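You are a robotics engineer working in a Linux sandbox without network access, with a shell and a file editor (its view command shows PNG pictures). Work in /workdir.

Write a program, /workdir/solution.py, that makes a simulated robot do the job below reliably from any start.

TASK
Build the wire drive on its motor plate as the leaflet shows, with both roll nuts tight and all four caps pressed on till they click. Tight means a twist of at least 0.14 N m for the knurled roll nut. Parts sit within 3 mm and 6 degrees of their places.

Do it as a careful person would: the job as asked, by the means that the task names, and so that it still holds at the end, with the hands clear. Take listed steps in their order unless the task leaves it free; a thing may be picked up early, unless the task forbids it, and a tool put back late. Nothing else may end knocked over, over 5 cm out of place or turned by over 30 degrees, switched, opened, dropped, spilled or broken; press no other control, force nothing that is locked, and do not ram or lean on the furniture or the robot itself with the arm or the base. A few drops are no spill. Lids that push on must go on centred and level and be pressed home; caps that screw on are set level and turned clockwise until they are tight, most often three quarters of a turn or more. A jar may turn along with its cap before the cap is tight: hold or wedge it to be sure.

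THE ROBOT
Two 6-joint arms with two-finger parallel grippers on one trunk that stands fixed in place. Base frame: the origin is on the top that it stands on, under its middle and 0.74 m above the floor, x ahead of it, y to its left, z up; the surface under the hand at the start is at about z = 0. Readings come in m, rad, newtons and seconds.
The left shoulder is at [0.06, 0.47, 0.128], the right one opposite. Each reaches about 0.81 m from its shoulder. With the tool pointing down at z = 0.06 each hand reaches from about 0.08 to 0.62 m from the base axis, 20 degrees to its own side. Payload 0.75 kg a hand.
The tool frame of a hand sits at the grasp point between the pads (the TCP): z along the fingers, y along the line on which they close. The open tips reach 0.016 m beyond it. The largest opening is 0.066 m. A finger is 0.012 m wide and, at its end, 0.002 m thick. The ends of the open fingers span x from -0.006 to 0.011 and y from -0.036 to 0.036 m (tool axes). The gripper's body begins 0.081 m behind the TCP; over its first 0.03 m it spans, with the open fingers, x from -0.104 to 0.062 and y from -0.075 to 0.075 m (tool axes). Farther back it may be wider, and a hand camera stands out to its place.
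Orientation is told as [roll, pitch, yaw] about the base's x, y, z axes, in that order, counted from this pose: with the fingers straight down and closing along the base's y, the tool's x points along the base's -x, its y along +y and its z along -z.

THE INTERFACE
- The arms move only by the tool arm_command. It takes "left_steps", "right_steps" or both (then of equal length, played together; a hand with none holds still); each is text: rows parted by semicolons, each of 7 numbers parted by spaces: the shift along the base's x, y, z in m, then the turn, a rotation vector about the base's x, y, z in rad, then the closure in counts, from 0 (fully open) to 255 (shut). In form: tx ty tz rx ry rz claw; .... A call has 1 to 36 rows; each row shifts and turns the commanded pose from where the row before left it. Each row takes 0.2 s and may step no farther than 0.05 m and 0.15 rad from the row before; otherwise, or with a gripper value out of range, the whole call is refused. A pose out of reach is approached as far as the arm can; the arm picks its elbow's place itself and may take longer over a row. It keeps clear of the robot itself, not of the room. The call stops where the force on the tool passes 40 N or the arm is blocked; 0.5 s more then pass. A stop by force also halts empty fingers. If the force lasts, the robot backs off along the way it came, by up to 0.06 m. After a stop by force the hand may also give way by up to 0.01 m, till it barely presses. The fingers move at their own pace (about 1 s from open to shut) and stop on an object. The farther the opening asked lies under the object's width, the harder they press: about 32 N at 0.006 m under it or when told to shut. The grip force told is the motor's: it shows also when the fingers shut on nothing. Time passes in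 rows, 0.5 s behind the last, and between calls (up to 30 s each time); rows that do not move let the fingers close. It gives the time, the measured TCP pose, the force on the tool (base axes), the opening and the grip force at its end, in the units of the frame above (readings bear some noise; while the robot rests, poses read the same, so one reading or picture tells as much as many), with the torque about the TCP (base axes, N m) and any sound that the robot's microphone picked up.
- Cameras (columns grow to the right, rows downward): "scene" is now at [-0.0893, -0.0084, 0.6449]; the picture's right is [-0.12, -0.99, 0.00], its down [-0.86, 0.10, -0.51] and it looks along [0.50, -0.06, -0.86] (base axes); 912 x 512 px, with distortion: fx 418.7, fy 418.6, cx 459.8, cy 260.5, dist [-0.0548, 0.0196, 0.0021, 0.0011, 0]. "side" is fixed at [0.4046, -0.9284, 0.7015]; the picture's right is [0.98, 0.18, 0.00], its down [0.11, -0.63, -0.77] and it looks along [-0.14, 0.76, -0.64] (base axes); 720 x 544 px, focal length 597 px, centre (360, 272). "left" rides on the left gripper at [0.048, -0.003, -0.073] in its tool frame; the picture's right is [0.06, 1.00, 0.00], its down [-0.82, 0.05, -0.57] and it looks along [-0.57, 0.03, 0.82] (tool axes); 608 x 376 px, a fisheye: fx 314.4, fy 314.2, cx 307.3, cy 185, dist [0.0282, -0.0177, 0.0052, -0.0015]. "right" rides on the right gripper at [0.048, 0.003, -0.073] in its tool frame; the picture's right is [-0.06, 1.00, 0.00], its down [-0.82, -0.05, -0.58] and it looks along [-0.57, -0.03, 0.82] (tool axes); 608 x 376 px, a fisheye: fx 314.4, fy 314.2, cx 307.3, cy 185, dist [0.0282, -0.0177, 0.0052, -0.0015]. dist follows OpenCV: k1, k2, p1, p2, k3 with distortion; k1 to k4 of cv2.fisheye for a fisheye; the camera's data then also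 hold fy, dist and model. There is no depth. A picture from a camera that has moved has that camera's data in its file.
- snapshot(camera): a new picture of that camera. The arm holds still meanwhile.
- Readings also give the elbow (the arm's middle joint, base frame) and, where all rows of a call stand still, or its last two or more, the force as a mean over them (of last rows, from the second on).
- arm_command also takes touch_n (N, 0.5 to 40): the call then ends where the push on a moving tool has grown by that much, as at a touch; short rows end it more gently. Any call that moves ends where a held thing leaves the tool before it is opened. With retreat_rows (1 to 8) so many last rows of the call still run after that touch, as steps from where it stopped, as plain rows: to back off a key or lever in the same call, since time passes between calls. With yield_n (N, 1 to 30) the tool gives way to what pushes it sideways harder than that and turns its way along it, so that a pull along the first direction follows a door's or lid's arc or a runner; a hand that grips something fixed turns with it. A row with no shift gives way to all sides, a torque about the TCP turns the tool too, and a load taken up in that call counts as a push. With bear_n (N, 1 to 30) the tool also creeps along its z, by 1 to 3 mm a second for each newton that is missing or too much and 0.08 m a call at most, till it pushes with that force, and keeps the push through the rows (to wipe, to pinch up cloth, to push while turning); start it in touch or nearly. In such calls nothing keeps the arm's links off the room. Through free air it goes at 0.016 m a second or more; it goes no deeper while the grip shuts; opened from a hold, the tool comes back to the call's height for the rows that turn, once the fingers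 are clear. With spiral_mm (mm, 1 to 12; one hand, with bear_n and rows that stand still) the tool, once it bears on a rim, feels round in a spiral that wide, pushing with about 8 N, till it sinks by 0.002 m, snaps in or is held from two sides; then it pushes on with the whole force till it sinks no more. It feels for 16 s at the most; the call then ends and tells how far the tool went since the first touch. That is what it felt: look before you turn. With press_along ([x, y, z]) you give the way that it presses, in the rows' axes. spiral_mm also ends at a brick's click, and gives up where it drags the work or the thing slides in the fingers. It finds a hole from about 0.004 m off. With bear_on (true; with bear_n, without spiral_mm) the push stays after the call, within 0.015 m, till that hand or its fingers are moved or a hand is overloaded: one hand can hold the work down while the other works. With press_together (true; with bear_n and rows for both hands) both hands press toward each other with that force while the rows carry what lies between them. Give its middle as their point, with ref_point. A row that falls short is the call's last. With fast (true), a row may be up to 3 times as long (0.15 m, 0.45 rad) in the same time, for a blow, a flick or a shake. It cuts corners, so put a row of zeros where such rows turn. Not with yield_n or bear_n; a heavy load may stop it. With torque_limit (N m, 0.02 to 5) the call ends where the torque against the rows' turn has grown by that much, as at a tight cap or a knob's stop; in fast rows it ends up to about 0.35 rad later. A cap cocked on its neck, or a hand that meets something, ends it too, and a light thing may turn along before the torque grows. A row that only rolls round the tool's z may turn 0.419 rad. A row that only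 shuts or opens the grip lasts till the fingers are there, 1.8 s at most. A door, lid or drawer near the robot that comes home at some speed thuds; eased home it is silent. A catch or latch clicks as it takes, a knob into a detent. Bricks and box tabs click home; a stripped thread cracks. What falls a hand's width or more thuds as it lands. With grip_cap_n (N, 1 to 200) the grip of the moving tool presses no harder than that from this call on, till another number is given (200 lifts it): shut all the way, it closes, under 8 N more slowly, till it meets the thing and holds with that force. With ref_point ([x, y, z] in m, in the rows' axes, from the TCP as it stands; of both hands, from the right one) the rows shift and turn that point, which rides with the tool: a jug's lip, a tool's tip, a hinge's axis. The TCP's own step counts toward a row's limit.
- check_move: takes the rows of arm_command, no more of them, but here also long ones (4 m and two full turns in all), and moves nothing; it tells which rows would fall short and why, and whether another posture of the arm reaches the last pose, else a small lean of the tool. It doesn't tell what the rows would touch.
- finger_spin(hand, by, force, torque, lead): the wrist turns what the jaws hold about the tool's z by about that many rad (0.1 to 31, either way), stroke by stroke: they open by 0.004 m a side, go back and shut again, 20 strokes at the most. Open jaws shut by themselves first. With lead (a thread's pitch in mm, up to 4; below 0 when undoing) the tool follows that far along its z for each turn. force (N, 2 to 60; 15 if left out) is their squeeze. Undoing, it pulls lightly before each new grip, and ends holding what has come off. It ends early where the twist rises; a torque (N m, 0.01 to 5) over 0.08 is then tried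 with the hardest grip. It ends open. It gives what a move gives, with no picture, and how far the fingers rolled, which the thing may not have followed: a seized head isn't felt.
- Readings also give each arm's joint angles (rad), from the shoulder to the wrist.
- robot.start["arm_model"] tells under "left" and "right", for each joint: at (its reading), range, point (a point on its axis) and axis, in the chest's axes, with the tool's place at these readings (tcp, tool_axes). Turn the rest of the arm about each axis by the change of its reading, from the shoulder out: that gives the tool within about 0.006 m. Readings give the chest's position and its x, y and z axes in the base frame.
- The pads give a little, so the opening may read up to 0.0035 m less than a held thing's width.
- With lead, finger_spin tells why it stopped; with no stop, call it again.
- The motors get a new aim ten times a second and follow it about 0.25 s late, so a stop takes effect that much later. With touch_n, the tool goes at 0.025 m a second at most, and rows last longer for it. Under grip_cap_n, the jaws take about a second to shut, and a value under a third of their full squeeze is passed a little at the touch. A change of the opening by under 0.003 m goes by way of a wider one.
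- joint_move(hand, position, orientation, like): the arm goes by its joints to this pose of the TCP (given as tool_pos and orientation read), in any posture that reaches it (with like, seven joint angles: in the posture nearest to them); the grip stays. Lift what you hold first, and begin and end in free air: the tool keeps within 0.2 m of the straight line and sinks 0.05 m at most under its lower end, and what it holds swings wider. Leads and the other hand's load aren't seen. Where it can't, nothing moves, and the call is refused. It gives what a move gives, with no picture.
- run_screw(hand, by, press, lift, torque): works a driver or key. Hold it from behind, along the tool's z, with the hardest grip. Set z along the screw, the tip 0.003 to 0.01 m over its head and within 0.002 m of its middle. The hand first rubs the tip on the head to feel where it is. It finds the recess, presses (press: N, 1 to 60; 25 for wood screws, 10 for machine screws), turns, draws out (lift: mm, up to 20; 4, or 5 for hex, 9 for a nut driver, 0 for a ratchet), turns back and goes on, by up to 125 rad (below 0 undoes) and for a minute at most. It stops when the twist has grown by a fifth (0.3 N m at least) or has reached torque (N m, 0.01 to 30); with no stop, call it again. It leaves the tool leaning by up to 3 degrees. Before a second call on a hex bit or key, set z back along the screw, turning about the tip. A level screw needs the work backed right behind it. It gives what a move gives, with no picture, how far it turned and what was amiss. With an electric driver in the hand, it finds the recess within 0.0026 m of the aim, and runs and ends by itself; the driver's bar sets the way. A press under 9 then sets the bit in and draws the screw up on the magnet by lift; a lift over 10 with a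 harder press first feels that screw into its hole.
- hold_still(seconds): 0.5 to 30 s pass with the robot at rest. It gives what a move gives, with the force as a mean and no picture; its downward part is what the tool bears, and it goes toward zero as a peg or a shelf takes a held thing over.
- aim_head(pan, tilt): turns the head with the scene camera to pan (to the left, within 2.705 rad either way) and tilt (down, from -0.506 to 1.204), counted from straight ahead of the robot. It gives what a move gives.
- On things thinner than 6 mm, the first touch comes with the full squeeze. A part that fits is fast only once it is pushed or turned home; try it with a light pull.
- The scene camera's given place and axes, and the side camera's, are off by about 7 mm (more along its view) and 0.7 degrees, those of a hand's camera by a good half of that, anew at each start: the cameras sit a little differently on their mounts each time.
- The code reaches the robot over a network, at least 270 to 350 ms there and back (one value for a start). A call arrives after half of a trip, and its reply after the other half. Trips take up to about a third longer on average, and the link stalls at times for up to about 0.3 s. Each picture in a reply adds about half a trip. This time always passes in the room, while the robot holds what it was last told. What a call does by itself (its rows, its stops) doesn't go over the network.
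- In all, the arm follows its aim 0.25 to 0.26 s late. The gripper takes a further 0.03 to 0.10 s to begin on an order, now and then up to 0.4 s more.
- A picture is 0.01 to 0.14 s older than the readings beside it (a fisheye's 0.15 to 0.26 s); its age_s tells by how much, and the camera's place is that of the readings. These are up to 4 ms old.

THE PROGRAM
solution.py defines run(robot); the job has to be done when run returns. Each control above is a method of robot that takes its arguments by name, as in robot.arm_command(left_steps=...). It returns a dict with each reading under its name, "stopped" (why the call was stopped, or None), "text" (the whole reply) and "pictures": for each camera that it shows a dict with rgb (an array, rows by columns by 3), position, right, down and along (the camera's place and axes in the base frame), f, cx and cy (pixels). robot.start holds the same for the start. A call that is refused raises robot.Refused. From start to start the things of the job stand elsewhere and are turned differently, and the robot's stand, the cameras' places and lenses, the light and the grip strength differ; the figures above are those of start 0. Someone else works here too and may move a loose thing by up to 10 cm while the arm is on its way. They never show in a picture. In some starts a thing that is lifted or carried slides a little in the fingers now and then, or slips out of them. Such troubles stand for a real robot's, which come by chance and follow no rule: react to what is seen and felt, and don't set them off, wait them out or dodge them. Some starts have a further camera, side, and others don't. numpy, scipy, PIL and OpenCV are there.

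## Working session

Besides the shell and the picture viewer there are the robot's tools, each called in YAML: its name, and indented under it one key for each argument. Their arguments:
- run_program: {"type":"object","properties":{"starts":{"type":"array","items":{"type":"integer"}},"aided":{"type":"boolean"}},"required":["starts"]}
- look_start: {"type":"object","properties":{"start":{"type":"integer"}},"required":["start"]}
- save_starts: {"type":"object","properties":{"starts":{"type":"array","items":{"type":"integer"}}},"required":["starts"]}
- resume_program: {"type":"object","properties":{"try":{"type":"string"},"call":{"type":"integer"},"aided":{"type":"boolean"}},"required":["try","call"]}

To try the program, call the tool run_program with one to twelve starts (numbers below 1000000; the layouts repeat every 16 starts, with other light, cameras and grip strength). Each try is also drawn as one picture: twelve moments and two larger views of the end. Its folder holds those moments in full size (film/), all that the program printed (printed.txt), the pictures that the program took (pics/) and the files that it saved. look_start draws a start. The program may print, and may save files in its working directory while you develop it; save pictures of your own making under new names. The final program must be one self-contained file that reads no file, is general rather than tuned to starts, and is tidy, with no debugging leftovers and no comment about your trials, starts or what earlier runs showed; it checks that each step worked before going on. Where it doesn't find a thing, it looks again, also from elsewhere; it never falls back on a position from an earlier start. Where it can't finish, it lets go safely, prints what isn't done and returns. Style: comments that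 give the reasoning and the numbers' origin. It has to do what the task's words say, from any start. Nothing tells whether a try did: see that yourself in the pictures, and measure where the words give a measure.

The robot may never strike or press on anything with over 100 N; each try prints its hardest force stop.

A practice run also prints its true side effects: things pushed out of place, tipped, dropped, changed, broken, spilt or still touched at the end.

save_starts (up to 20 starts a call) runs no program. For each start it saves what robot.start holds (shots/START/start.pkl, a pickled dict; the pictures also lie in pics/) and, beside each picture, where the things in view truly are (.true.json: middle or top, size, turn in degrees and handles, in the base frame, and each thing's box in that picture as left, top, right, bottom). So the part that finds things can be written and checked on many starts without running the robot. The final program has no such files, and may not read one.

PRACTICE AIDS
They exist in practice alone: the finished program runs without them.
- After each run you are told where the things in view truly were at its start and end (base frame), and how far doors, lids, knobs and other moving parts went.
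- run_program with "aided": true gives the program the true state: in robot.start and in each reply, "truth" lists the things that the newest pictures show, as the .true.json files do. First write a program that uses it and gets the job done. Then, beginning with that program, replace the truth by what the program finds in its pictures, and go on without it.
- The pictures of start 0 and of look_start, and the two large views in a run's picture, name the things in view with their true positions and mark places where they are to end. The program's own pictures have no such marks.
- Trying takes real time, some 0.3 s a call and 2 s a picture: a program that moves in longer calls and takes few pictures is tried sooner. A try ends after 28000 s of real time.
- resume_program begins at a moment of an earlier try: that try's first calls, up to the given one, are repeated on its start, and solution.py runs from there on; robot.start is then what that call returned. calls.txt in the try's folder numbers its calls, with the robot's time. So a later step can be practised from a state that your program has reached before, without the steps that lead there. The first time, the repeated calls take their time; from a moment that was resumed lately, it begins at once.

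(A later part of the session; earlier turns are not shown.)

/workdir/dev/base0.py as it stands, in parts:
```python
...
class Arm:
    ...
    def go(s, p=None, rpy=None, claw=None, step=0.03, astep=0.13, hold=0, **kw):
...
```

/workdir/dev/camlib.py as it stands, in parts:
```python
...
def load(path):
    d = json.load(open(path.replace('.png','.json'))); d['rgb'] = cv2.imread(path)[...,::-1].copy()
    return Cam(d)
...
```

run_program:
  starts: [0]
  aided: true

```text
start 0: the program ran to its end; ended at 83 s after 60 calls; force stops 0; side effects: none; picture: runs/003_start0/film.png
truly, at the start (base frame, m): motor pinion middle [0.103, 0.097, 0.012], turned -104.0 degrees; inlet guide middle [0.116, 0.222, 0.015], turned -121.0 degrees; middle guide middle [0.196, -0.221, 0.015], turned -36.0 degrees; outlet guide middle [0.118, -0.34, 0.015], turned 168.0 degrees; drive gear middle [0.555, 0.208, 0.011], turned 159.0 degrees; grooved feed roll middle [0.474, 0.191, 0.006], turned 82.0 degrees; pressure arm middle [0.413, -0.024, 0.015], turned 78.0 degrees; smooth pressure roll middle [0.422, 0.395, 0.006], turned -24.0 degrees; spring tensioner middle [0.365, 0.125, 0.011], turned -171.0 degrees; drive gear middle [0.327, -0.486, 0.011], turned 146.0 degrees; grooved feed roll middle [0.229, -0.53, 0.006], turned 15.0 degrees; pressure arm middle [0.387, -0.286, 0.015], turned 37.0 degrees; smooth pressure roll middle [0.427, -0.104, 0.006], turned -177.0 degrees; spring tensioner middle [0.238, -0.334, 0.011], turned -103.0 degrees; knurled roll nut middle [0.404, 0.313, 0.008], turned 161.0 degrees; pivot cap middle [0.274, 0.233, 0.007], turned 142.0 degrees
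truly, at the end (base frame, m): motor pinion middle [0.103, 0.097, 0.012], turned -104.0 degrees; inlet guide middle [0.116, 0.222, 0.015], turned -121.0 degrees; middle guide middle [0.196, -0.221, 0.015], turned -36.0 degrees; outlet guide middle [0.118, -0.34, 0.015], turned 168.0 degrees; drive gear middle [0.555, 0.208, 0.011], turned 159.0 degrees; grooved feed roll middle [0.474, 0.191, 0.006], turned 82.0 degrees; pressure arm middle [0.413, -0.024, 0.015], turned 78.0 degrees; smooth pressure roll middle [0.422, 0.395, 0.006], turned -24.0 degrees; spring tensioner middle [0.365, 0.125, 0.011], turned -171.0 degrees; drive gear middle [0.327, -0.486, 0.011], turned 146.0 degrees; grooved feed roll middle [0.229, -0.53, 0.006], turned 15.0 degrees; pressure arm middle [0.387, -0.286, 0.015], turned 37.0 degrees; smooth pressure roll middle [0.427, -0.104, 0.006], turned -177.0 degrees; spring tensioner middle [0.238, -0.334, 0.011], turned -103.0 degrees; knurled roll nut middle [0.404, 0.313, 0.008], turned 161.0 degrees; pivot cap middle [0.274, 0.233, 0.007], turned 142.0 degrees
2 None []
go left [0.33  0.075 0.27 ] err mm [-0.8 -1.4 -1. ] ang [ 0.6  0.1 -0.1] F [-8.2, 11.3, -6.4] w 0.066 t 31.0 None []
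go left [0.5276 0.075  0.2233] err mm [-3.2  1.4 -0.2] ang [ 0.2  0.2 -0.4] F [-1.0, 1.2, 3.8] w 0.066 t 33.2 None []
go left [0.5302 0.0105 0.2233] err mm [-1.5 21.6 -4.2] ang [ 0.5 -0.1  5.1] F [-6.2, 9.3, -1.9] w 0.066 t 35.2 None []
go left [0.4912 0.075  0.1478] err mm [  0.6  -1.3 -13.7] ang [2.  0.7 5. ] F [16.1, -19.1, 1.1] w 0.066 t 37.5 None []
go left [0.4937 0.0098 0.1478] err mm [ 0.5 -0.3 -2.1] ang [ 1.1 -0.2  5. ] F [-14.7, 18.4, -5.5] w 0.066 t 39.5 None []
go left [0.4661 0.075  0.0872] err mm [  0.1  -1.5 -11.8] ang [3.4 0.5 4.2] F [17.7, -18.9, 0.1] w 0.066 t 41.7 None []
go left [0.4681 0.0062 0.0872] err mm [-0.9 21.7  2.2] ang [ 2.3 -0.7  9.9] F [-8.2, 10.3, 0.2] w 0.066 t 43.7 None []
go left [ 0.36  -0.007  0.25 ] err mm [ 102.4   36.4 -163.2] ang [ 2.6 -7.8 -6.9] F [-3.1, 3.4, -3.0] w 0.066 t 45.4 None []
go left [0.3  0.35 0.28] err mm [ 1.1 -3.8 15.5] ang [ 1.6 -8.7 -6.8] F [7.2, -4.2, 5.8] w 0.066 t 49.1 None []
go right [ 0.3  -0.1   0.17] err mm [-2.7 -4.8 10.6] ang [ 0.1 -0.4 -0.4] F [-9.3, -11.5, -5.3] w 0.0661 t 52.2 None []
go right [ 0.25 -0.1   0.15] err mm [-2.8 -0.2  5.5] ang [-0.3  0.7  0.3] F [7.2, 12.8, 3.1] w 0.0661 t 54.2 None []
go right [ 0.3  -0.1   0.15] err mm [-4.9 -3.9  9.6] ang [0.3 0.1 0.1] F [-6.7, -11.1, -4.4] w 0.0661 t 56.0 None []
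go right [ 0.36 -0.1   0.15] err mm [-6.5 -5.   8.5] ang [0.3 0.2 0.1] F [-9.2, -11.3, -5.0] w 0.0661 t 57.8 None []
go right [ 0.33 -0.04  0.14] err mm [-5.5 -4.3  8.1] ang [0.3 0.2 0.4] F [-9.2, -14.8, -4.2] w 0.0661 t 59.8 None []
go right [ 0.33 -0.17  0.14] err mm [-4.1 -0.2  7.3] ang [-0.2  0.6  0. ] F [9.2, 10.3, 1.6] w 0.0661 t 62.2 None []
go right [ 0.3  -0.17  0.14] err mm [-1.7 -1.3  7.6] ang [-0.4  2.  -0.4] F [9.6, 10.3, 1.6] w 0.0661 t 66.2 None []
go right [ 0.3  -0.1   0.14] err mm [-4.3 -5.3 10.3] ang [-0.1  1.6  0.2] F [-6.0, -11.3, -4.9] w 0.0661 t 68.2 None []
go right [ 0.3  -0.03  0.14] err mm [-2.7 -3.2 10. ] ang [-0.2  1.6  0.1] F [-7.6, -14.8, -5.1] w 0.0661 t 70.2 None []
go right [ 0.3  -0.1   0.14] err mm [-4.1  0.6  4.2] ang [-2.2 -0.1  0.5] F [8.9, 14.1, 1.2] w 0.0661 t 76.6 None []
go right [ 0.3  -0.17  0.14] err mm [-3.6  0.3  7.9] ang [-2.  -0.2 -0.1] F [8.1, 10.6, 1.4] w 0.0661 t 78.6 None []
go right [ 0.26  -0.1    0.125] err mm [-3.7 -5.7  9.8] ang [ 0.   0.  -0.3] F [-5.5, -10.0, -3.2] w 0.0661 t 82.6 None []
```

```bash
cd /workdir && ls runs/003_start0/pics/*.png | tr '\n' ' ' | sed 's#runs/003_start0/pics/##g'; head -12 runs/003_start0/printed.txt | cut -c1-140; python3 -c "
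import cv2,glob,numpy as np
fs=sorted(glob.glob('runs/003_start0/pics/*.png'))[4:]
ims=[cv2.imread(f)[::-1,::-1] for f in fs]
r=ims[:9]; l=ims[9:15]
rows=[]
for k in range(3):
    row=[l[2*k],l[2*k+1],r[3*k+2],r[3*k+1],r[3*k]]
    rows.append(np.hstack([i[:,130:470] for i in row]))
cv2.imwrite('tmp/leaf.png',np.vstack(rows))
"
```

```text
000_left.png 000_right.png 000_scene.png 000_side.png 003_right.png 006_right.png 008_right.png 011_right.png 013_right.png 015_right.png 018_right.png 020_right.png 022_right.png 029_left.png 031_left.png 034_left.png 036_left.png 038_left.png 041_left.png 046_right.png 049_right.png 051_right.png 053_right.png 056_right.png 058_right.png 061_right.png 063_right.png 065_right.png 068_right.png 070_right.png 073_right.png go right [ 0.33  -0.255  0.27 ] err mm [-0.9  0.   1. ] ang [-0.   0.5  0.2] F [10.1, 8.0, 7.5] w 0.0661 t 2.5 None []
go right [ 0.5276 -0.255   0.2233] err mm [-3.7 -0.8 -3.4] ang [0.2 1.1 0.8] F [-10.1, -6.3, -4.1] w 0.0661 t 4.7 None []
go right [ 0.5276 -0.172   0.2233] err mm [-2.6 -2.7 -1.1] ang [0.2 0.8 1.1] F [-10.9, -8.8, -6.2] w 0.0661 t 6.7 None []
go right [ 0.5276 -0.09    0.2233] err mm [-2.9 -1.1 -2.6] ang [0.1 0.8 1.2] F [-13.0, -14.5, -6.4] w 0.0661 t 8.7 None []
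go right [ 0.4912 -0.255   0.1478] err mm [-2.4 -2.7 -4.2] ang [0.1 0.9 0.6] F [11.1, 7.4, 0.3] w 0.0661 t 11.7 None []
go right [ 0.4912 -0.172   0.1478] err mm [-5.9 -3.7 -1.2] ang [0.4 0.5 0.8] F [-9.7, -8.8, -2.7] w 0.0661 t 13.7 None []
go right [ 0.4912 -0.09    0.1478] err mm [-6.4 -4.5 -2.2] ang [0.1 0.3 0.8] F [-10.4, -12.7, -2.5] w 0.0661 t 15.7 None []
go right [ 0.4661 -0.255   0.0872] err mm [-3.3 -3.  -8.1] ang [-0.1  0.7 -0. ] F [12.2, 6.2, -1.6] w 0.0661 t 18.3 None []
go right [ 0.4661 -0.172   0.0872] err mm [-8.3 -3.1 -0.7] ang [0.5 0.2 0.3] F [-11.4, -8.6, -2.9] w 0.0661 t 20.3 None []
go right [ 0.4661 -0.09    0.0872] err mm [-5.4 -4.1 -2.4] ang [0.3 0.2 0.2] F [-11.9, -13.0, -2.0] w 0.0661 t 22.3 None []
go right [ 0.36 -0.09  0.25] err mm [ 1.2 -0.5 -8. ] ang [-0.9  0.6  0.1] F [-2.7, -3.0, -5.7] w 0.0661 t 25.1 None []
go right [ 0.3  -0.4   0.28] err mm [ 0.8 -0.2 14.9] ang [0.7 0.1 0.1] F [7.5, 1.6, 6.0] w 0.0661 t 28.2 None []
```

View /workdir/tmp/leaf.png

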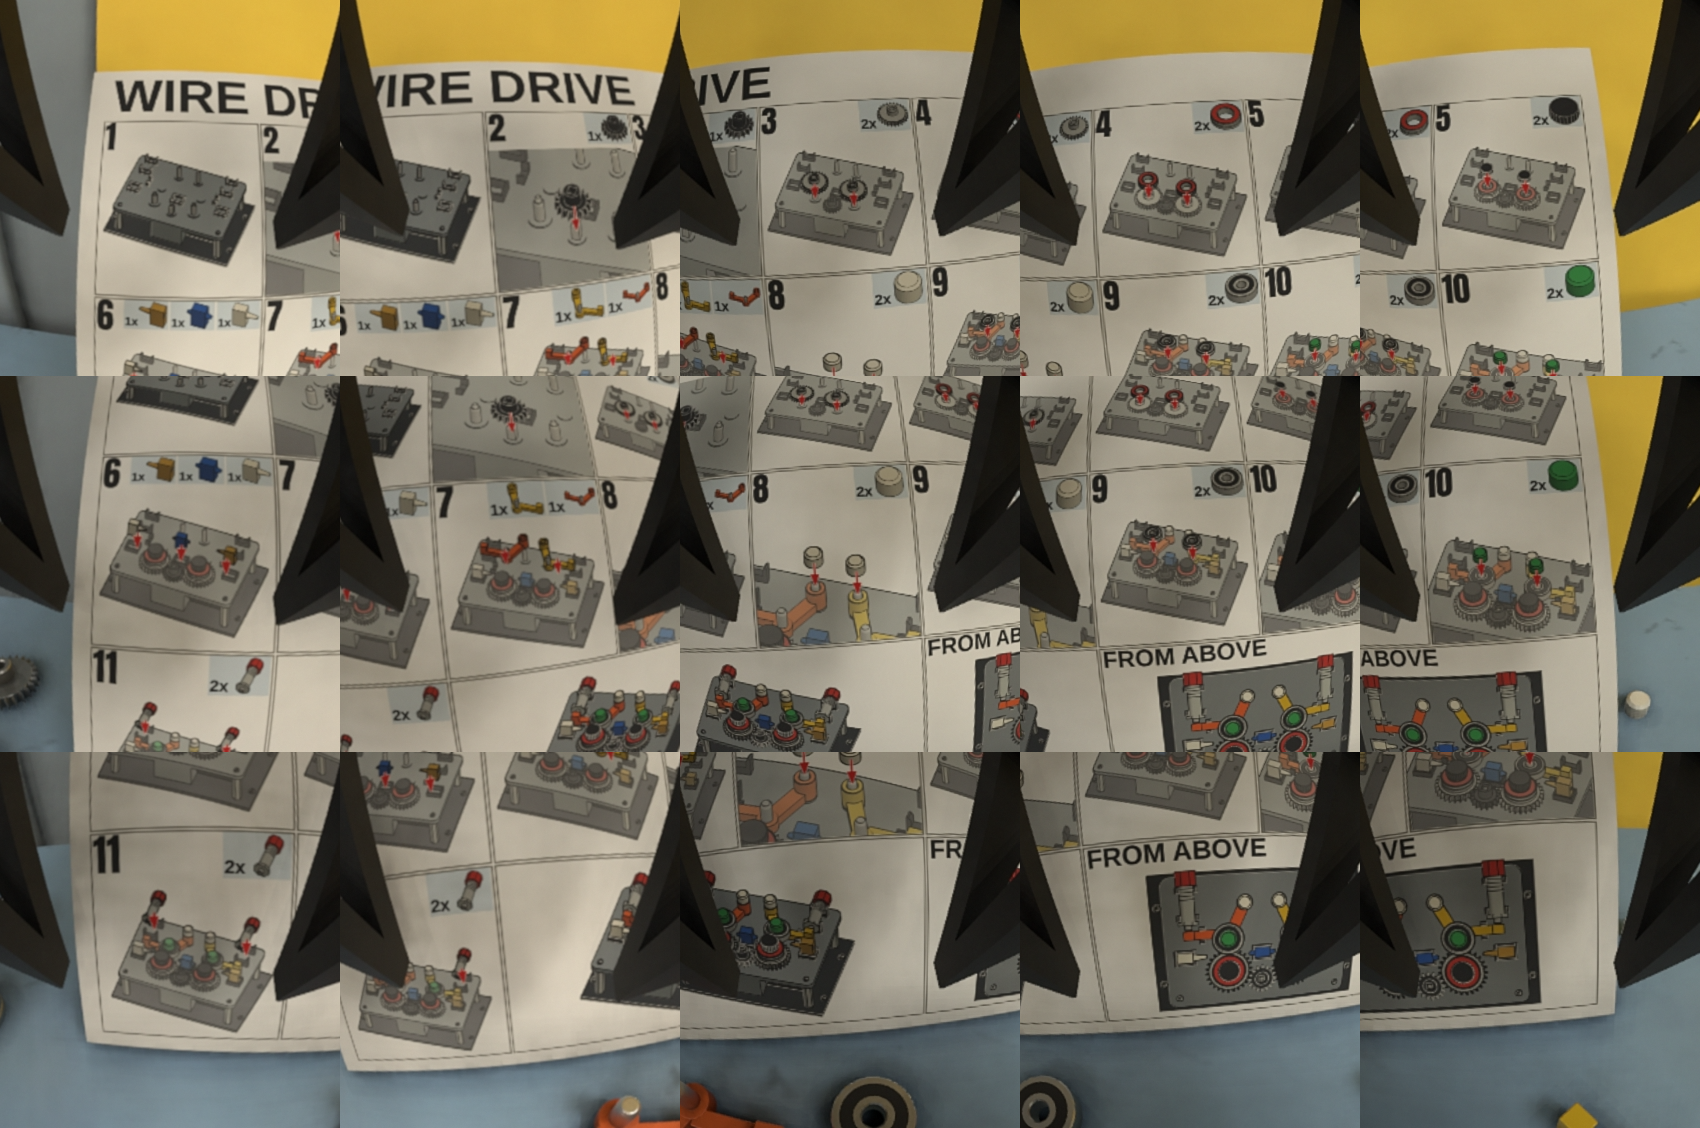

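```bash
cd /workdir && python3 -c "
import cv2,glob,numpy as np
fs=sorted(glob.glob('runs/003_start0/pics/*.png'))[4:]
ims=[cv2.imread(f)[::-1,::-1] for f in fs]
g=lambda i:np.clip(255*(i/255.)**0.75*1.15,0,255).astype('uint8')
a=cv2.resize(g(ims[7][100:280,240:440]),None,fx=4,fy=4,interpolation=cv2.INTER_CUBIC)
b=cv2.resize(g(ims[6][95:275,130:330]),None,fx=4,fy=4,interpolation=cv2.INTER_CUBIC)
cv2.imwrite('tmp/a.png',np.hstack([a,b]))
p=[g(i) for i in ims[15:]]
cv2.imwrite('tmp/b.png',np.vstack([np.hstack(p[k:k+3]) for k in range(0,12,3)]))
"
```

```text
(no output)
```

View /workdir/tmp/a.png

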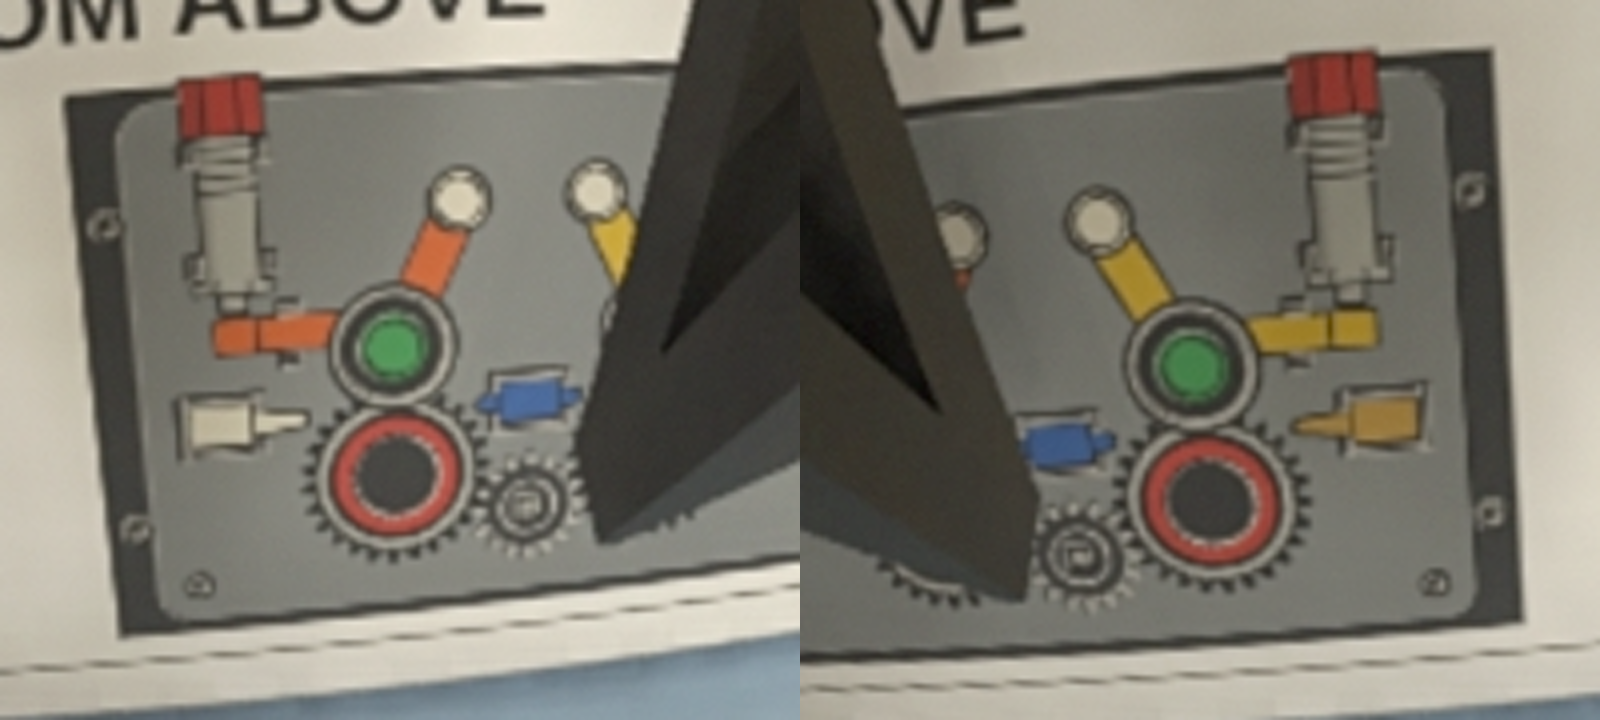

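View /workdir/tmp/b.png

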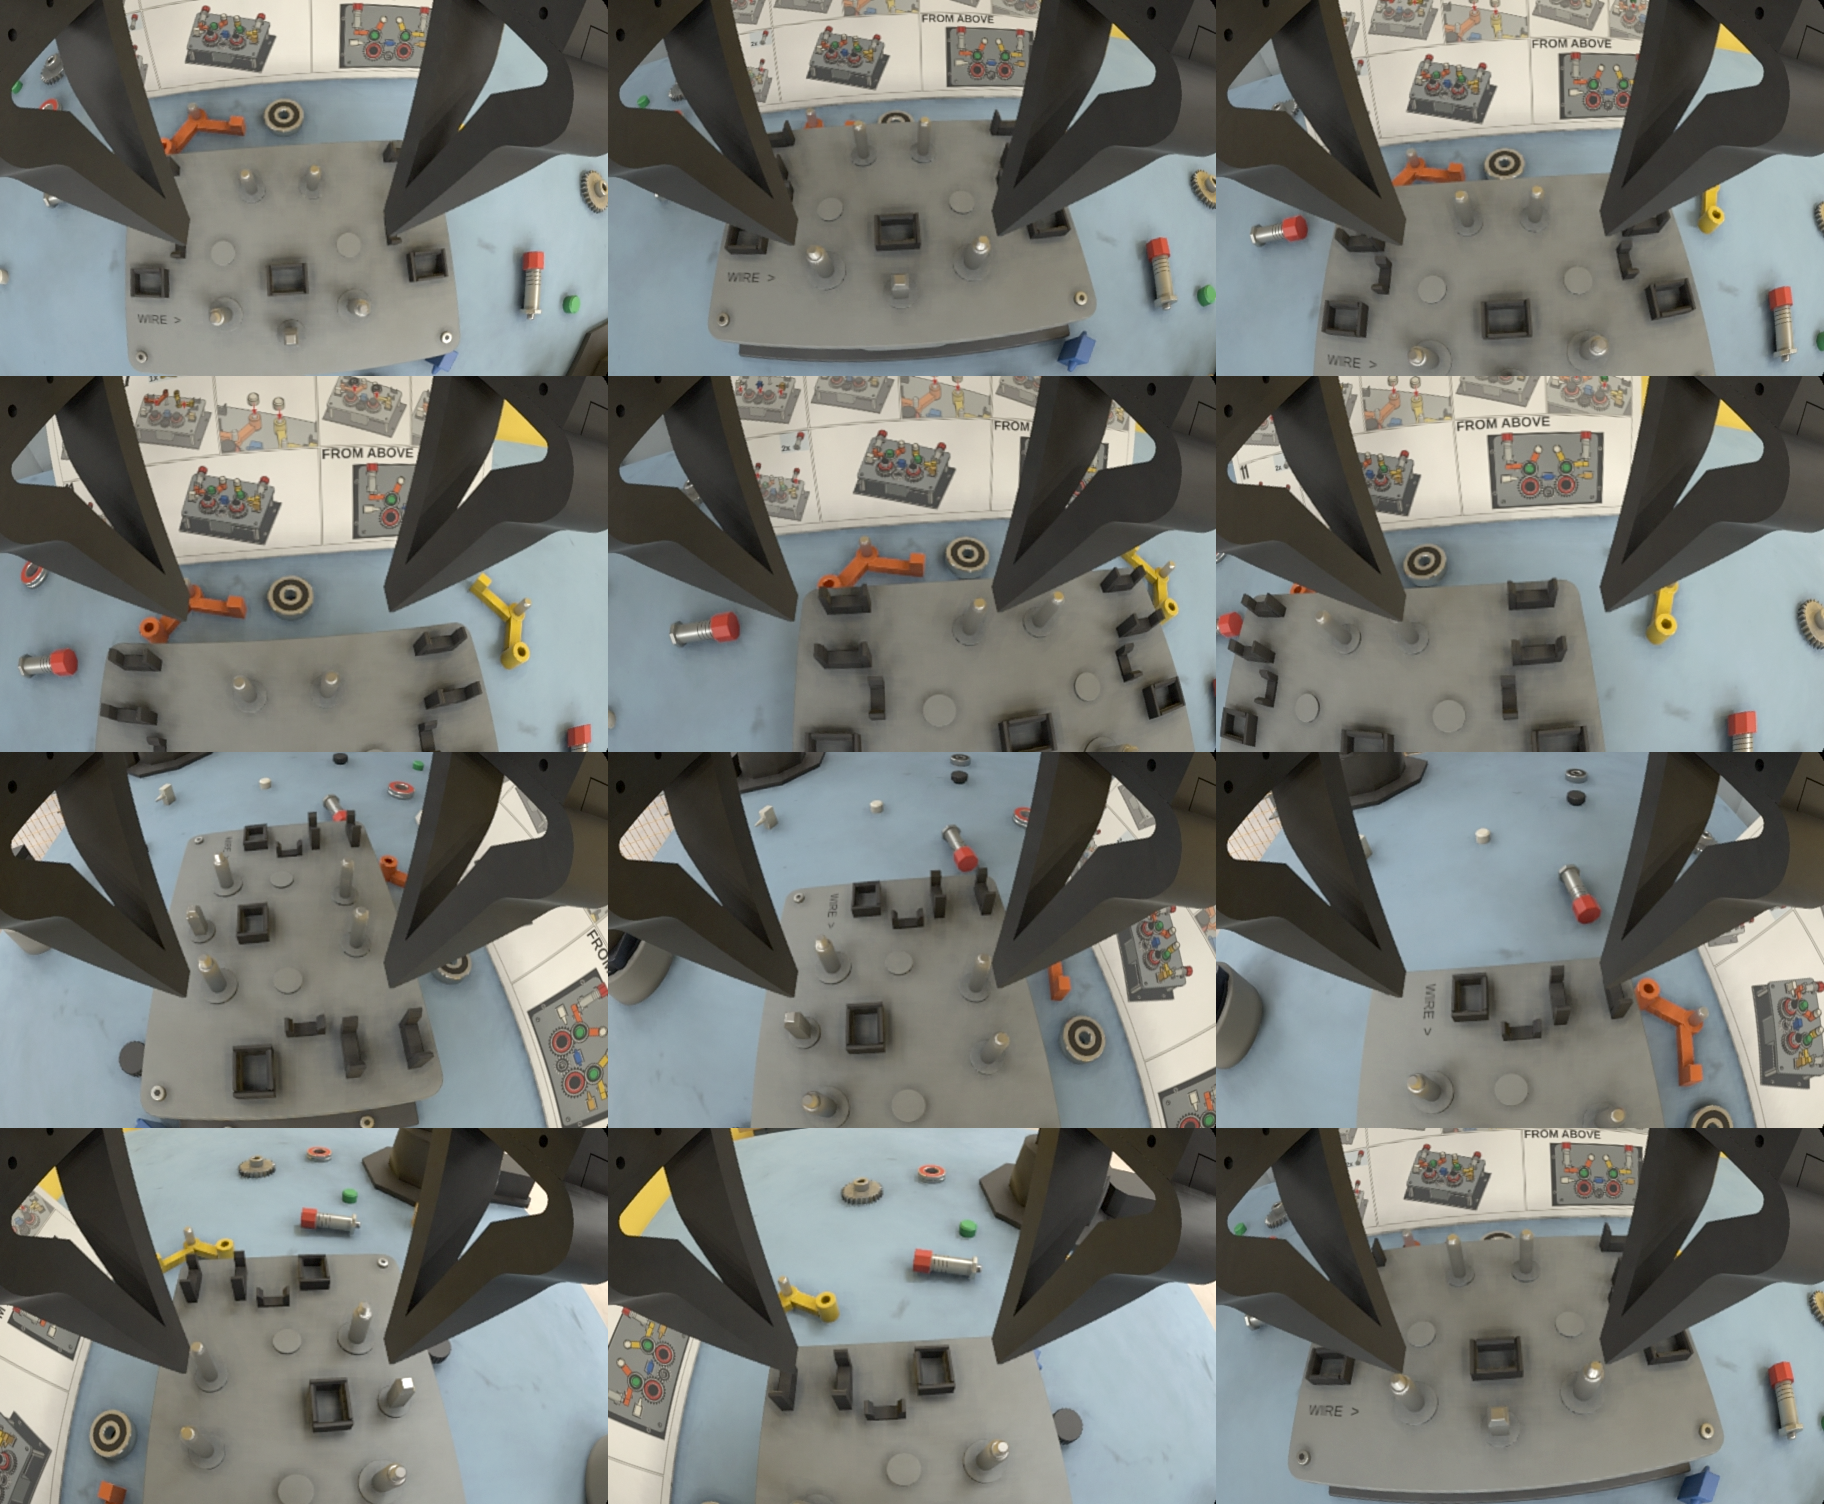

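```bash
cd /workdir && cat dev/base0.py > solution.py; cat >> solution.py <<'EOF'
def run(robot):
    log=[]
    t0=time.time()
    def cmd(rows, tag='', **kw):
        txt='; '.join(' '.join('%.6f'%v for v in list(r)+[0]*(7-len(r))) for r in rows)
        t=time.time()
        r=robot.arm_command(right_steps=txt, **kw); r.pop('pictures'); r.pop('truth',None)
        log.append((tag,rows,kw,r,time.time()-t)); return r
    a=Arm(robot,'right')
    a.go([0.30,-0.12,0.16],[0,0,0])
    for i in range(3): cmd([[0,0,0]],'zero')
    cmd([[0,0,0]]*15,'zero15')
    for ax in range(3):
        for sg,n in ((1,8),(-1,12),(1,4)):
            for i in range(n):
                d=[0,0,0]; d[ax]=0.0015*sg
                cmd([d],'ax%d'%ax)
    for ax in range(3,6):
        for sg,n in ((1,3),(-1,5),(1,2)):
            for i in range(n):
                d=[0]*6; d[ax]=0.006*sg
                cmd([d],'ax%d'%ax)
    cmd([[0,0,-0.004]]*3,'touch',touch_n=30)
    cmd([[0,0,0]],'zero')
    cmd([[0,0,0.004]]*3,'touch',touch_n=3)
    cmd([[0,0,0]],'zero')
    cmd([[0,0,0]]*3,'bear',bear_n=3)
    cmd([[0,0,0]],'zero')
    cmd([[0,0,0]]*5,'yield',yield_n=2)
    cmd([[0,0,0]],'zero')
    pickle.dump(log,open('log.pkl','wb'))
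    print(t0,time.time())
EOF
```

```text
(no output)
```

run_program:
  starts: [0,3]

```text
start 0: the program ran to its end; ended at 128 s after 115 calls; force stops 0; side effects: none; picture: runs/004_start0/film.png
truly, at the start (base frame, m): motor pinion middle [0.103, 0.097, 0.012], turned -104.0 degrees; inlet guide middle [0.116, 0.222, 0.015], turned -121.0 degrees; middle guide middle [0.196, -0.221, 0.015], turned -36.0 degrees; outlet guide middle [0.118, -0.34, 0.015], turned 168.0 degrees; drive gear middle [0.555, 0.208, 0.011], turned 159.0 degrees; grooved feed roll middle [0.474, 0.191, 0.006], turned 82.0 degrees; pressure arm middle [0.413, -0.024, 0.015], turned 78.0 degrees; smooth pressure roll middle [0.422, 0.395, 0.006], turned -24.0 degrees; spring tensioner middle [0.365, 0.125, 0.011], turned -171.0 degrees; drive gear middle [0.327, -0.486, 0.011], turned 146.0 degrees; grooved feed roll middle [0.229, -0.53, 0.006], turned 15.0 degrees; pressure arm middle [0.387, -0.286, 0.015], turned 37.0 degrees; smooth pressure roll middle [0.427, -0.104, 0.006], turned -177.0 degrees; spring tensioner middle [0.238, -0.334, 0.011], turned -103.0 degrees; knurled roll nut middle [0.404, 0.313, 0.008], turned 161.0 degrees; pivot cap middle [0.274, 0.233, 0.007], turned 142.0 degrees
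truly, at the end (base frame, m): motor pinion middle [0.103, 0.097, 0.012], turned -104.0 degrees; inlet guide middle [0.116, 0.222, 0.015], turned -121.0 degrees; middle guide middle [0.196, -0.221, 0.015], turned -36.0 degrees; outlet guide middle [0.118, -0.34, 0.015], turned 168.0 degrees; drive gear middle [0.555, 0.208, 0.011], turned 159.0 degrees; grooved feed roll middle [0.474, 0.191, 0.006], turned 82.0 degrees; pressure arm middle [0.413, -0.024, 0.015], turned 78.0 degrees; smooth pressure roll middle [0.422, 0.395, 0.006], turned -24.0 degrees; spring tensioner middle [0.365, 0.125, 0.011], turned -171.0 degrees; drive gear middle [0.327, -0.486, 0.011], turned 146.0 degrees; grooved feed roll middle [0.229, -0.53, 0.006], turned 15.0 degrees; pressure arm middle [0.387, -0.286, 0.015], turned 37.0 degrees; smooth pressure roll middle [0.427, -0.104, 0.006], turned -177.0 degrees; spring tensioner middle [0.238, -0.334, 0.011], turned -103.0 degrees; knurled roll nut middle [0.404, 0.313, 0.008], turned 161.0 degrees; pivot cap middle [0.274, 0.233, 0.007], turned 142.0 degrees
go right [ 0.3  -0.12  0.16] err mm [-3.4 -1.7 -3.3] ang [-0.5  0.4  0.1] F [9.0, 12.7, 3.0] w 0.0661 t 1.9 None []
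1797945928.9119134 1797945986.3704293

start 3: the program ran to its end; ended at 123 s after 115 calls; force stops 0; side effects: none; picture: runs/004_start3/film.png
truly, at the start (base frame, m): motor pinion middle [0.129, 0.27, 0.012], turned 59.0 degrees; inlet guide middle [0.272, 0.199, 0.015], turned 85.0 degrees; middle guide middle [0.516, -0.351, 0.015], turned 158.0 degrees; outlet guide middle [0.304, -0.331, 0.015], turned 40.0 degrees; drive gear middle [0.351, 0.158, 0.011], turned -48.0 degrees; grooved feed roll middle [0.48, 0.481, 0.006], turned 61.0 degrees; pressure arm middle [0.406, 0.268, 0.015], turned 94.0 degrees; smooth pressure roll middle [0.182, 0.378, 0.006], turned 75.0 degrees; spring tensioner middle [0.319, 0.443, 0.011], turned 0.0 degrees; drive gear middle [0.402, -0.112, 0.011], turned -37.0 degrees; grooved feed roll middle [0.139, -0.045, 0.006], turned 46.0 degrees; pressure arm middle [0.434, -0.27, 0.015], turned -30.0 degrees; smooth pressure roll middle [0.417, 0.039, 0.006], turned 121.0 degrees; spring tensioner middle [0.13, -0.306, 0.011], turned 174.0 degrees; knurled roll nut middle [0.216, 0.252, 0.008], turned 29.0 degrees; pivot cap middle [0.444, 0.387, 0.007], turned -63.0 degrees
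truly, at the end (base frame, m): motor pinion middle [0.129, 0.27, 0.012], turned 59.0 degrees; inlet guide middle [0.272, 0.199, 0.015], turned 85.0 degrees; middle guide middle [0.516, -0.351, 0.015], turned 158.0 degrees; outlet guide middle [0.304, -0.331, 0.015], turned 40.0 degrees; drive gear middle [0.351, 0.158, 0.011], turned -48.0 degrees; grooved feed roll middle [0.48, 0.481, 0.006], turned 61.0 degrees; pressure arm middle [0.406, 0.268, 0.015], turned 94.0 degrees; smooth pressure roll middle [0.182, 0.378, 0.006], turned 75.0 degrees; spring tensioner middle [0.319, 0.443, 0.011], turned 0.0 degrees; drive gear middle [0.402, -0.112, 0.011], turned -37.0 degrees; grooved feed roll middle [0.139, -0.045, 0.006], turned 46.0 degrees; pressure arm middle [0.434, -0.27, 0.015], turned -30.0 degrees; smooth pressure roll middle [0.417, 0.039, 0.006], turned 121.0 degrees; spring tensioner middle [0.13, -0.306, 0.011], turned 174.0 degrees; knurled roll nut middle [0.216, 0.252, 0.008], turned 29.0 degrees; pivot cap middle [0.444, 0.387, 0.007], turned -63.0 degrees
go right [ 0.3  -0.12  0.16] err mm [-0.3 -0.7 -3.7] ang [-0.8  0.   0. ] F [-4.3, -4.5, -1.3] w 0.066 t 3.6 None []
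1797945927.4409826 1797945983.305246
```

```bash
cd /workdir && python3 -c "
import pickle,numpy as np
import matplotlib
" ; cat > dev/plot.py <<'EOF'
import cv2, numpy as np
COL=[(200,0,0),(0,140,0),(0,0,220),(0,140,220),(160,0,160),(140,140,0),(90,90,90)]
def panel(series, w=600, h=260, title='', xs=None, line=True):
    im=np.full((h,w,3),255,np.uint8)
    series=[np.asarray(s,float) for s in series]
    if xs is None: xs=[np.arange(len(s)) for s in series]
    lo=min(np.nanmin(s) for s in series); hi=max(np.nanmax(s) for s in series)+1e-9
    x0=min(np.min(x) for x in xs); x1=max(np.max(x) for x in xs)+1e-9
    Y=lambda v:h-20-(v-lo)/(hi-lo)*(h-40); X=lambda v:50+(v-x0)/(x1-x0)*(w-60)
    def ticks(a,b):
        st=10**np.floor(np.log10((b-a)/4)); st*= 5 if (b-a)/st>20 else 2 if (b-a)/st>8 else 1
        return np.arange(np.ceil(a/st)*st,b,st)
    for v in ticks(lo,hi):
        cv2.line(im,(50,int(Y(v))),(w,int(Y(v))),(225,225,225)); cv2.putText(im,'%.3g'%round(v,6),(2,int(Y(v))+4),0,0.38,(0,0,0))
    for v in ticks(x0,x1):
        cv2.line(im,(int(X(v)),20),(int(X(v)),h-20),(225,225,225)); cv2.putText(im,'%.3g'%round(v,6),(int(X(v))-8,h-5),0,0.38,(0,0,0))
    for k,(s,x) in enumerate(zip(series,xs)):
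        p=np.c_[X(np.asarray(x)),Y(s)]; p=p[np.isfinite(p).all(1)].astype(np.int32)
        if line: cv2.polylines(im,[p],False,COL[k%7],1,cv2.LINE_AA)
        for q in p: cv2.circle(im,tuple(map(int,q)),2,COL[k%7],-1)
    cv2.putText(im,title,(55,13),0,0.45,(0,0,0)); return im
def grid(ims, n, path=None):
    h=max(i.shape[0] for i in ims); w=max(i.shape[1] for i in ims)
    ims=[cv2.copyMakeBorder(i,0,h-i.shape[0],0,w-i.shape[1],cv2.BORDER_CONSTANT) for i in ims]
    ims=list(ims)+[np.zeros_like(ims[0])]*(-len(ims)%n)
    g=np.vstack([np.hstack(ims[i:i+n]) for i in range(0,len(ims),n)])
    if path: cv2.imwrite(path,g)
    return g
EOF
cd dev; python3 -c "
import pickle,numpy as np
from plot import *
ims=[]
for s in (0,3):
    L=pickle.load(open(f'../runs/004_start{s}/log.pkl','rb'))
    c=np.cumsum([np.sum([list(r)+[0]*(6-len(r)) for r in l[1]],0) for l in L],0)*1000
    m=np.array([l[3]['right_tool_pos']+l[3]['right_orientation'] for l in L])*1000; m-=m[0]
    F=np.array([l[3]['right_wrist_force'] for l in L])
    q=np.array([l[3]['right_joint angles'] for l in L])*1000; q-=q[0]
    ims+=[panel(list(m.T[:3])+list(c.T[:3]),title='pos'),panel(list(m.T[3:])+list(c.T[3:]),title='ang'),panel(F.T,title='F')]
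    print(np.round([l[4] for l in L[-12:]],2))
for l in L[-8::2]: print(l[0],l[3]['t'],l[3]['stopped'],[x for x in l[3]['text'].split('\n') if not x.startswith(('left','right_','chest','head'))])
print(L[-1][3].keys())
grid([ims[i] for i in (0,3,1,4,2,5)],2,'../tmp/a.png')
"
```

```text
[0.38 0.75 0.35 0.35 0.51 0.36 0.59 1.29 0.51 0.37 1.1  0.38]
[0.35 0.68 0.35 0.35 0.47 0.34 0.46 0.72 0.53 0.35 0.65 0.79]
touch 114.7 None ['t: 114.7', "right joints allow a turn about the tool's z of: [2.094, -4.014]"]
touch 117.1 stopped in row 3 (right hand): the force on the tool changed by as much as was asked; the commanded pose now lies on the row's line, as far along as the tool got ['t: 117.1', "right joints allow a turn about the tool's z of: [2.094, -4.014]", "stopped in row 3 (right hand): the force on the tool changed by as much as was asked; the commanded pose now lies on the row's line, as far along as the tool got"]
bear 119.5 None ['t: 119.5', "right joints allow a turn about the tool's z of: [2.094, -4.014]"]
yield 122.3 None ['t: 122.3', "right joints allow a turn about the tool's z of: [2.094, -4.014]"]
dict_keys(['stopped', 'text', 't', 'left_tool_pos', 'left_orientation', 'left_wrist_force', 'left_mean force', 'left_moment', 'left_gripper_width', 'left_gripper_force', 'left_joint angles', 'left_elbow', 'right_tool_pos', 'right_orientation', 'right_wrist_force', 'right_mean force', 'right_moment', 'right_gripper_width', 'right_gripper_force', 'right_joint angles', 'right_elbow', "right joints allow a turn about the tool's z of", 'chest position', 'chest axes', 'head pan, tilt'])Traceback (most recent call last):
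  File "<string>", line 3, in <module>
    import matplotlib
ModuleNotFoundError: No module named 'matplotlib'
```

View /workdir/tmp/a.png

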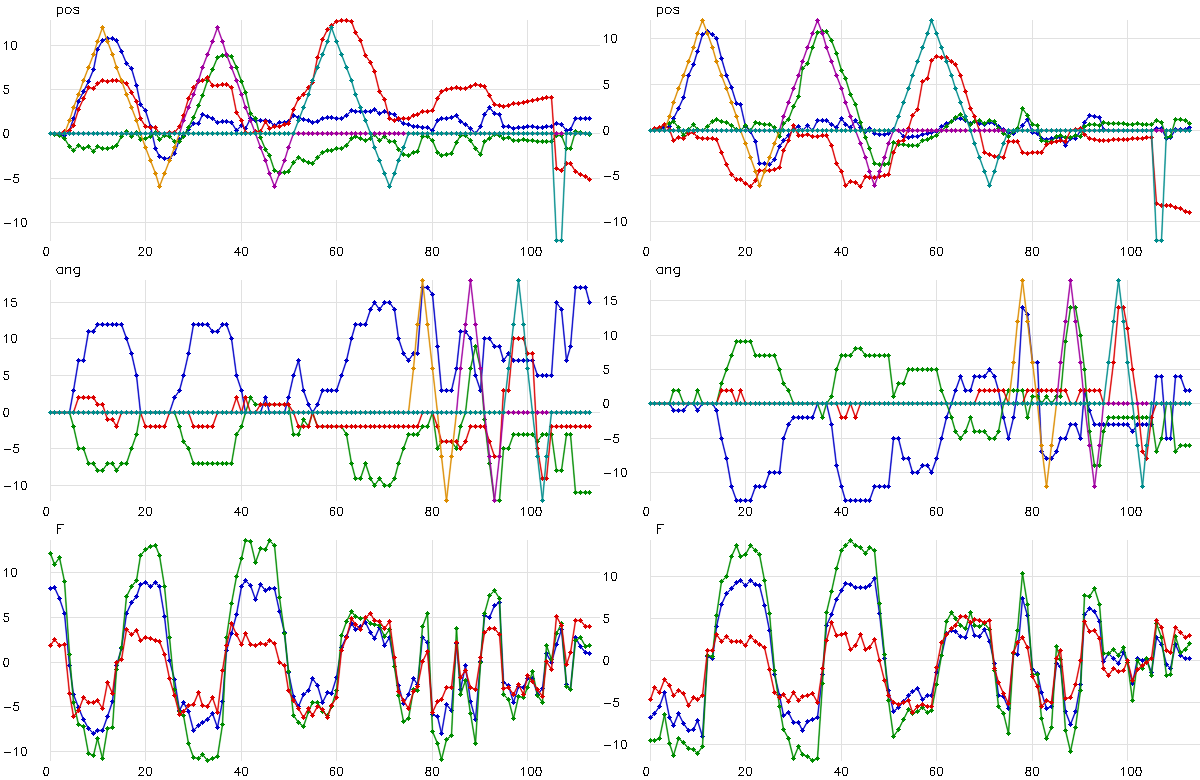

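```bash
cd /workdir/dev && cat > kin0.py <<'EOF'
import numpy as np
from scipy.spatial.transform import Rotation as Rot
R0 = np.diag([-1.0, 1.0, -1.0])
def rpy2R(o): return Rot.from_euler('xyz', o).as_matrix() @ R0
def rv(v): return Rot.from_rotvec(v).as_matrix()
def vr(R): return Rot.from_matrix(R).as_rotvec()
J=[0,1,3,4,5,6]
class Kin:
    def __init__(s,start,n):
        m=start['arm_model'][n]; c=np.array(start['chest position'])
        s.q0=np.array(m['at'])[J]; s.P=np.array(m['point'])[J]+c; s.A=np.array(m['axis'])[J]; s.A/=np.linalg.norm(s.A,axis=1)[:,None]
        s.t=np.array(m['tcp'])+c; s.R=Rot.from_matrix(np.array(m['tool_axes']).T).as_matrix()
    def fk(s,q):
        R=np.eye(3); t=np.zeros(3); ax=[];pt=[]
        for i in range(6):
            ax.append(R@s.A[i]); pt.append(R@s.P[i]+t)
            Ri=rv(s.A[i]*(q[i]-s.q0[i])); t=t+R@(s.P[i]-Ri@s.P[i]); R=R@Ri
        p=R@s.t+t; ax=np.array(ax)
        return p,R@s.R,np.vstack([np.cross(ax,p-np.array(pt)).T,ax.T])
    def ik(s,p,R,q):
        q=np.array(q,float)
        for _ in range(20):
            a,B,Jm=s.fk(q); e=np.r_[p-a,vr(R@B.T)]
            q+=np.clip(np.linalg.solve(Jm,e),-.3,.3)
        return q
EOF
python3 -c "
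import pickle,numpy as np
from plot import *
from kin0 import *
np.set_printoptions(precision=4,suppress=True,linewidth=200)
ims=[]
for s in (0,3):
    st=pickle.load(open(f'../shots/{s}/start.pkl','rb')); K=Kin(st,'right')
    L=pickle.load(open(f'../runs/004_start{s}/log.pkl','rb'))[:106]
    c=np.cumsum([np.sum([list(r)+[0]*(6-len(r)) for r in l[1]],0) for l in L],0)
    q=np.array([l[3]['right_joint angles'] for l in L])[:,J]
    qp=np.array([K.ik(np.array(l[3]['right_tool_pos']),rpy2R(l[3]['right_orientation']),q[0]) for l in L])
    print('q vs pose',(qp-q).mean(0),(qp-q).std(0))
    qc=np.array([K.ik(np.array([0.3,-0.12,0.16])+d[:3],rv(d[3:])@R0,q[0]) for d in c])
    tau=np.array([K.fk(a)[2].T@np.r_[l[3]['right_wrist_force'],l[3]['right_moment']] for a,l in zip(q,L)])
    for j in range(6):
        if s==0: ims+=[panel([(qp-qc)[:,j]*1000,(qc-qc[0])[:,j]*200],title='err j%d'%j,h=200)]
        if s==0: ims+=[panel([tau[:,j]],xs=[(qp-qc)[:,j]*1000],title='tau vs err',h=200,w=600)]
        print(j,np.polyfit((qp-qc)[:,j],tau[:,j],1), np.percentile((qp-qc)[:,j],[5,95]))
grid(ims,2,'../tmp/a.png')
"
```

```text
q vs pose [ 0.      0.0002  0.0005  0.0002 -0.0007  0.0001] [0.0007 0.0009 0.001  0.0007 0.0009 0.0009]
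0 [41.2974  0.0391] [-0.0049  0.0037]
1 [-45.3443  -0.1393] [-0.0224  0.0016]
2 [354.059   -5.4176] [0.0051 0.0264]
3 [14.5594 -0.0332] [0.0002 0.0033]
4 [-248.6788   -1.2376] [-0.0104  0.0013]
5 [ 3.1515 -0.0001] [-0.0061  0.002 ]
q vs pose [-0.0004  0.0002 -0.0006  0.0001  0.0004 -0.0001] [0.0007 0.0007 0.0011 0.0008 0.001  0.0009]
0 [29.0396 -0.1113] [-0.0002  0.0072]
1 [-47.8232   0.8754] [0.004  0.0278]
2 [373.8281  -0.078 ] [-0.01    0.0121]
3 [9.6099 0.1036] [-0.0115 -0.0065]
4 [-257.0432    1.5004] [0.0002 0.012 ]
5 [ 2.0241 -0.0083] [-0.0001  0.0092]
```

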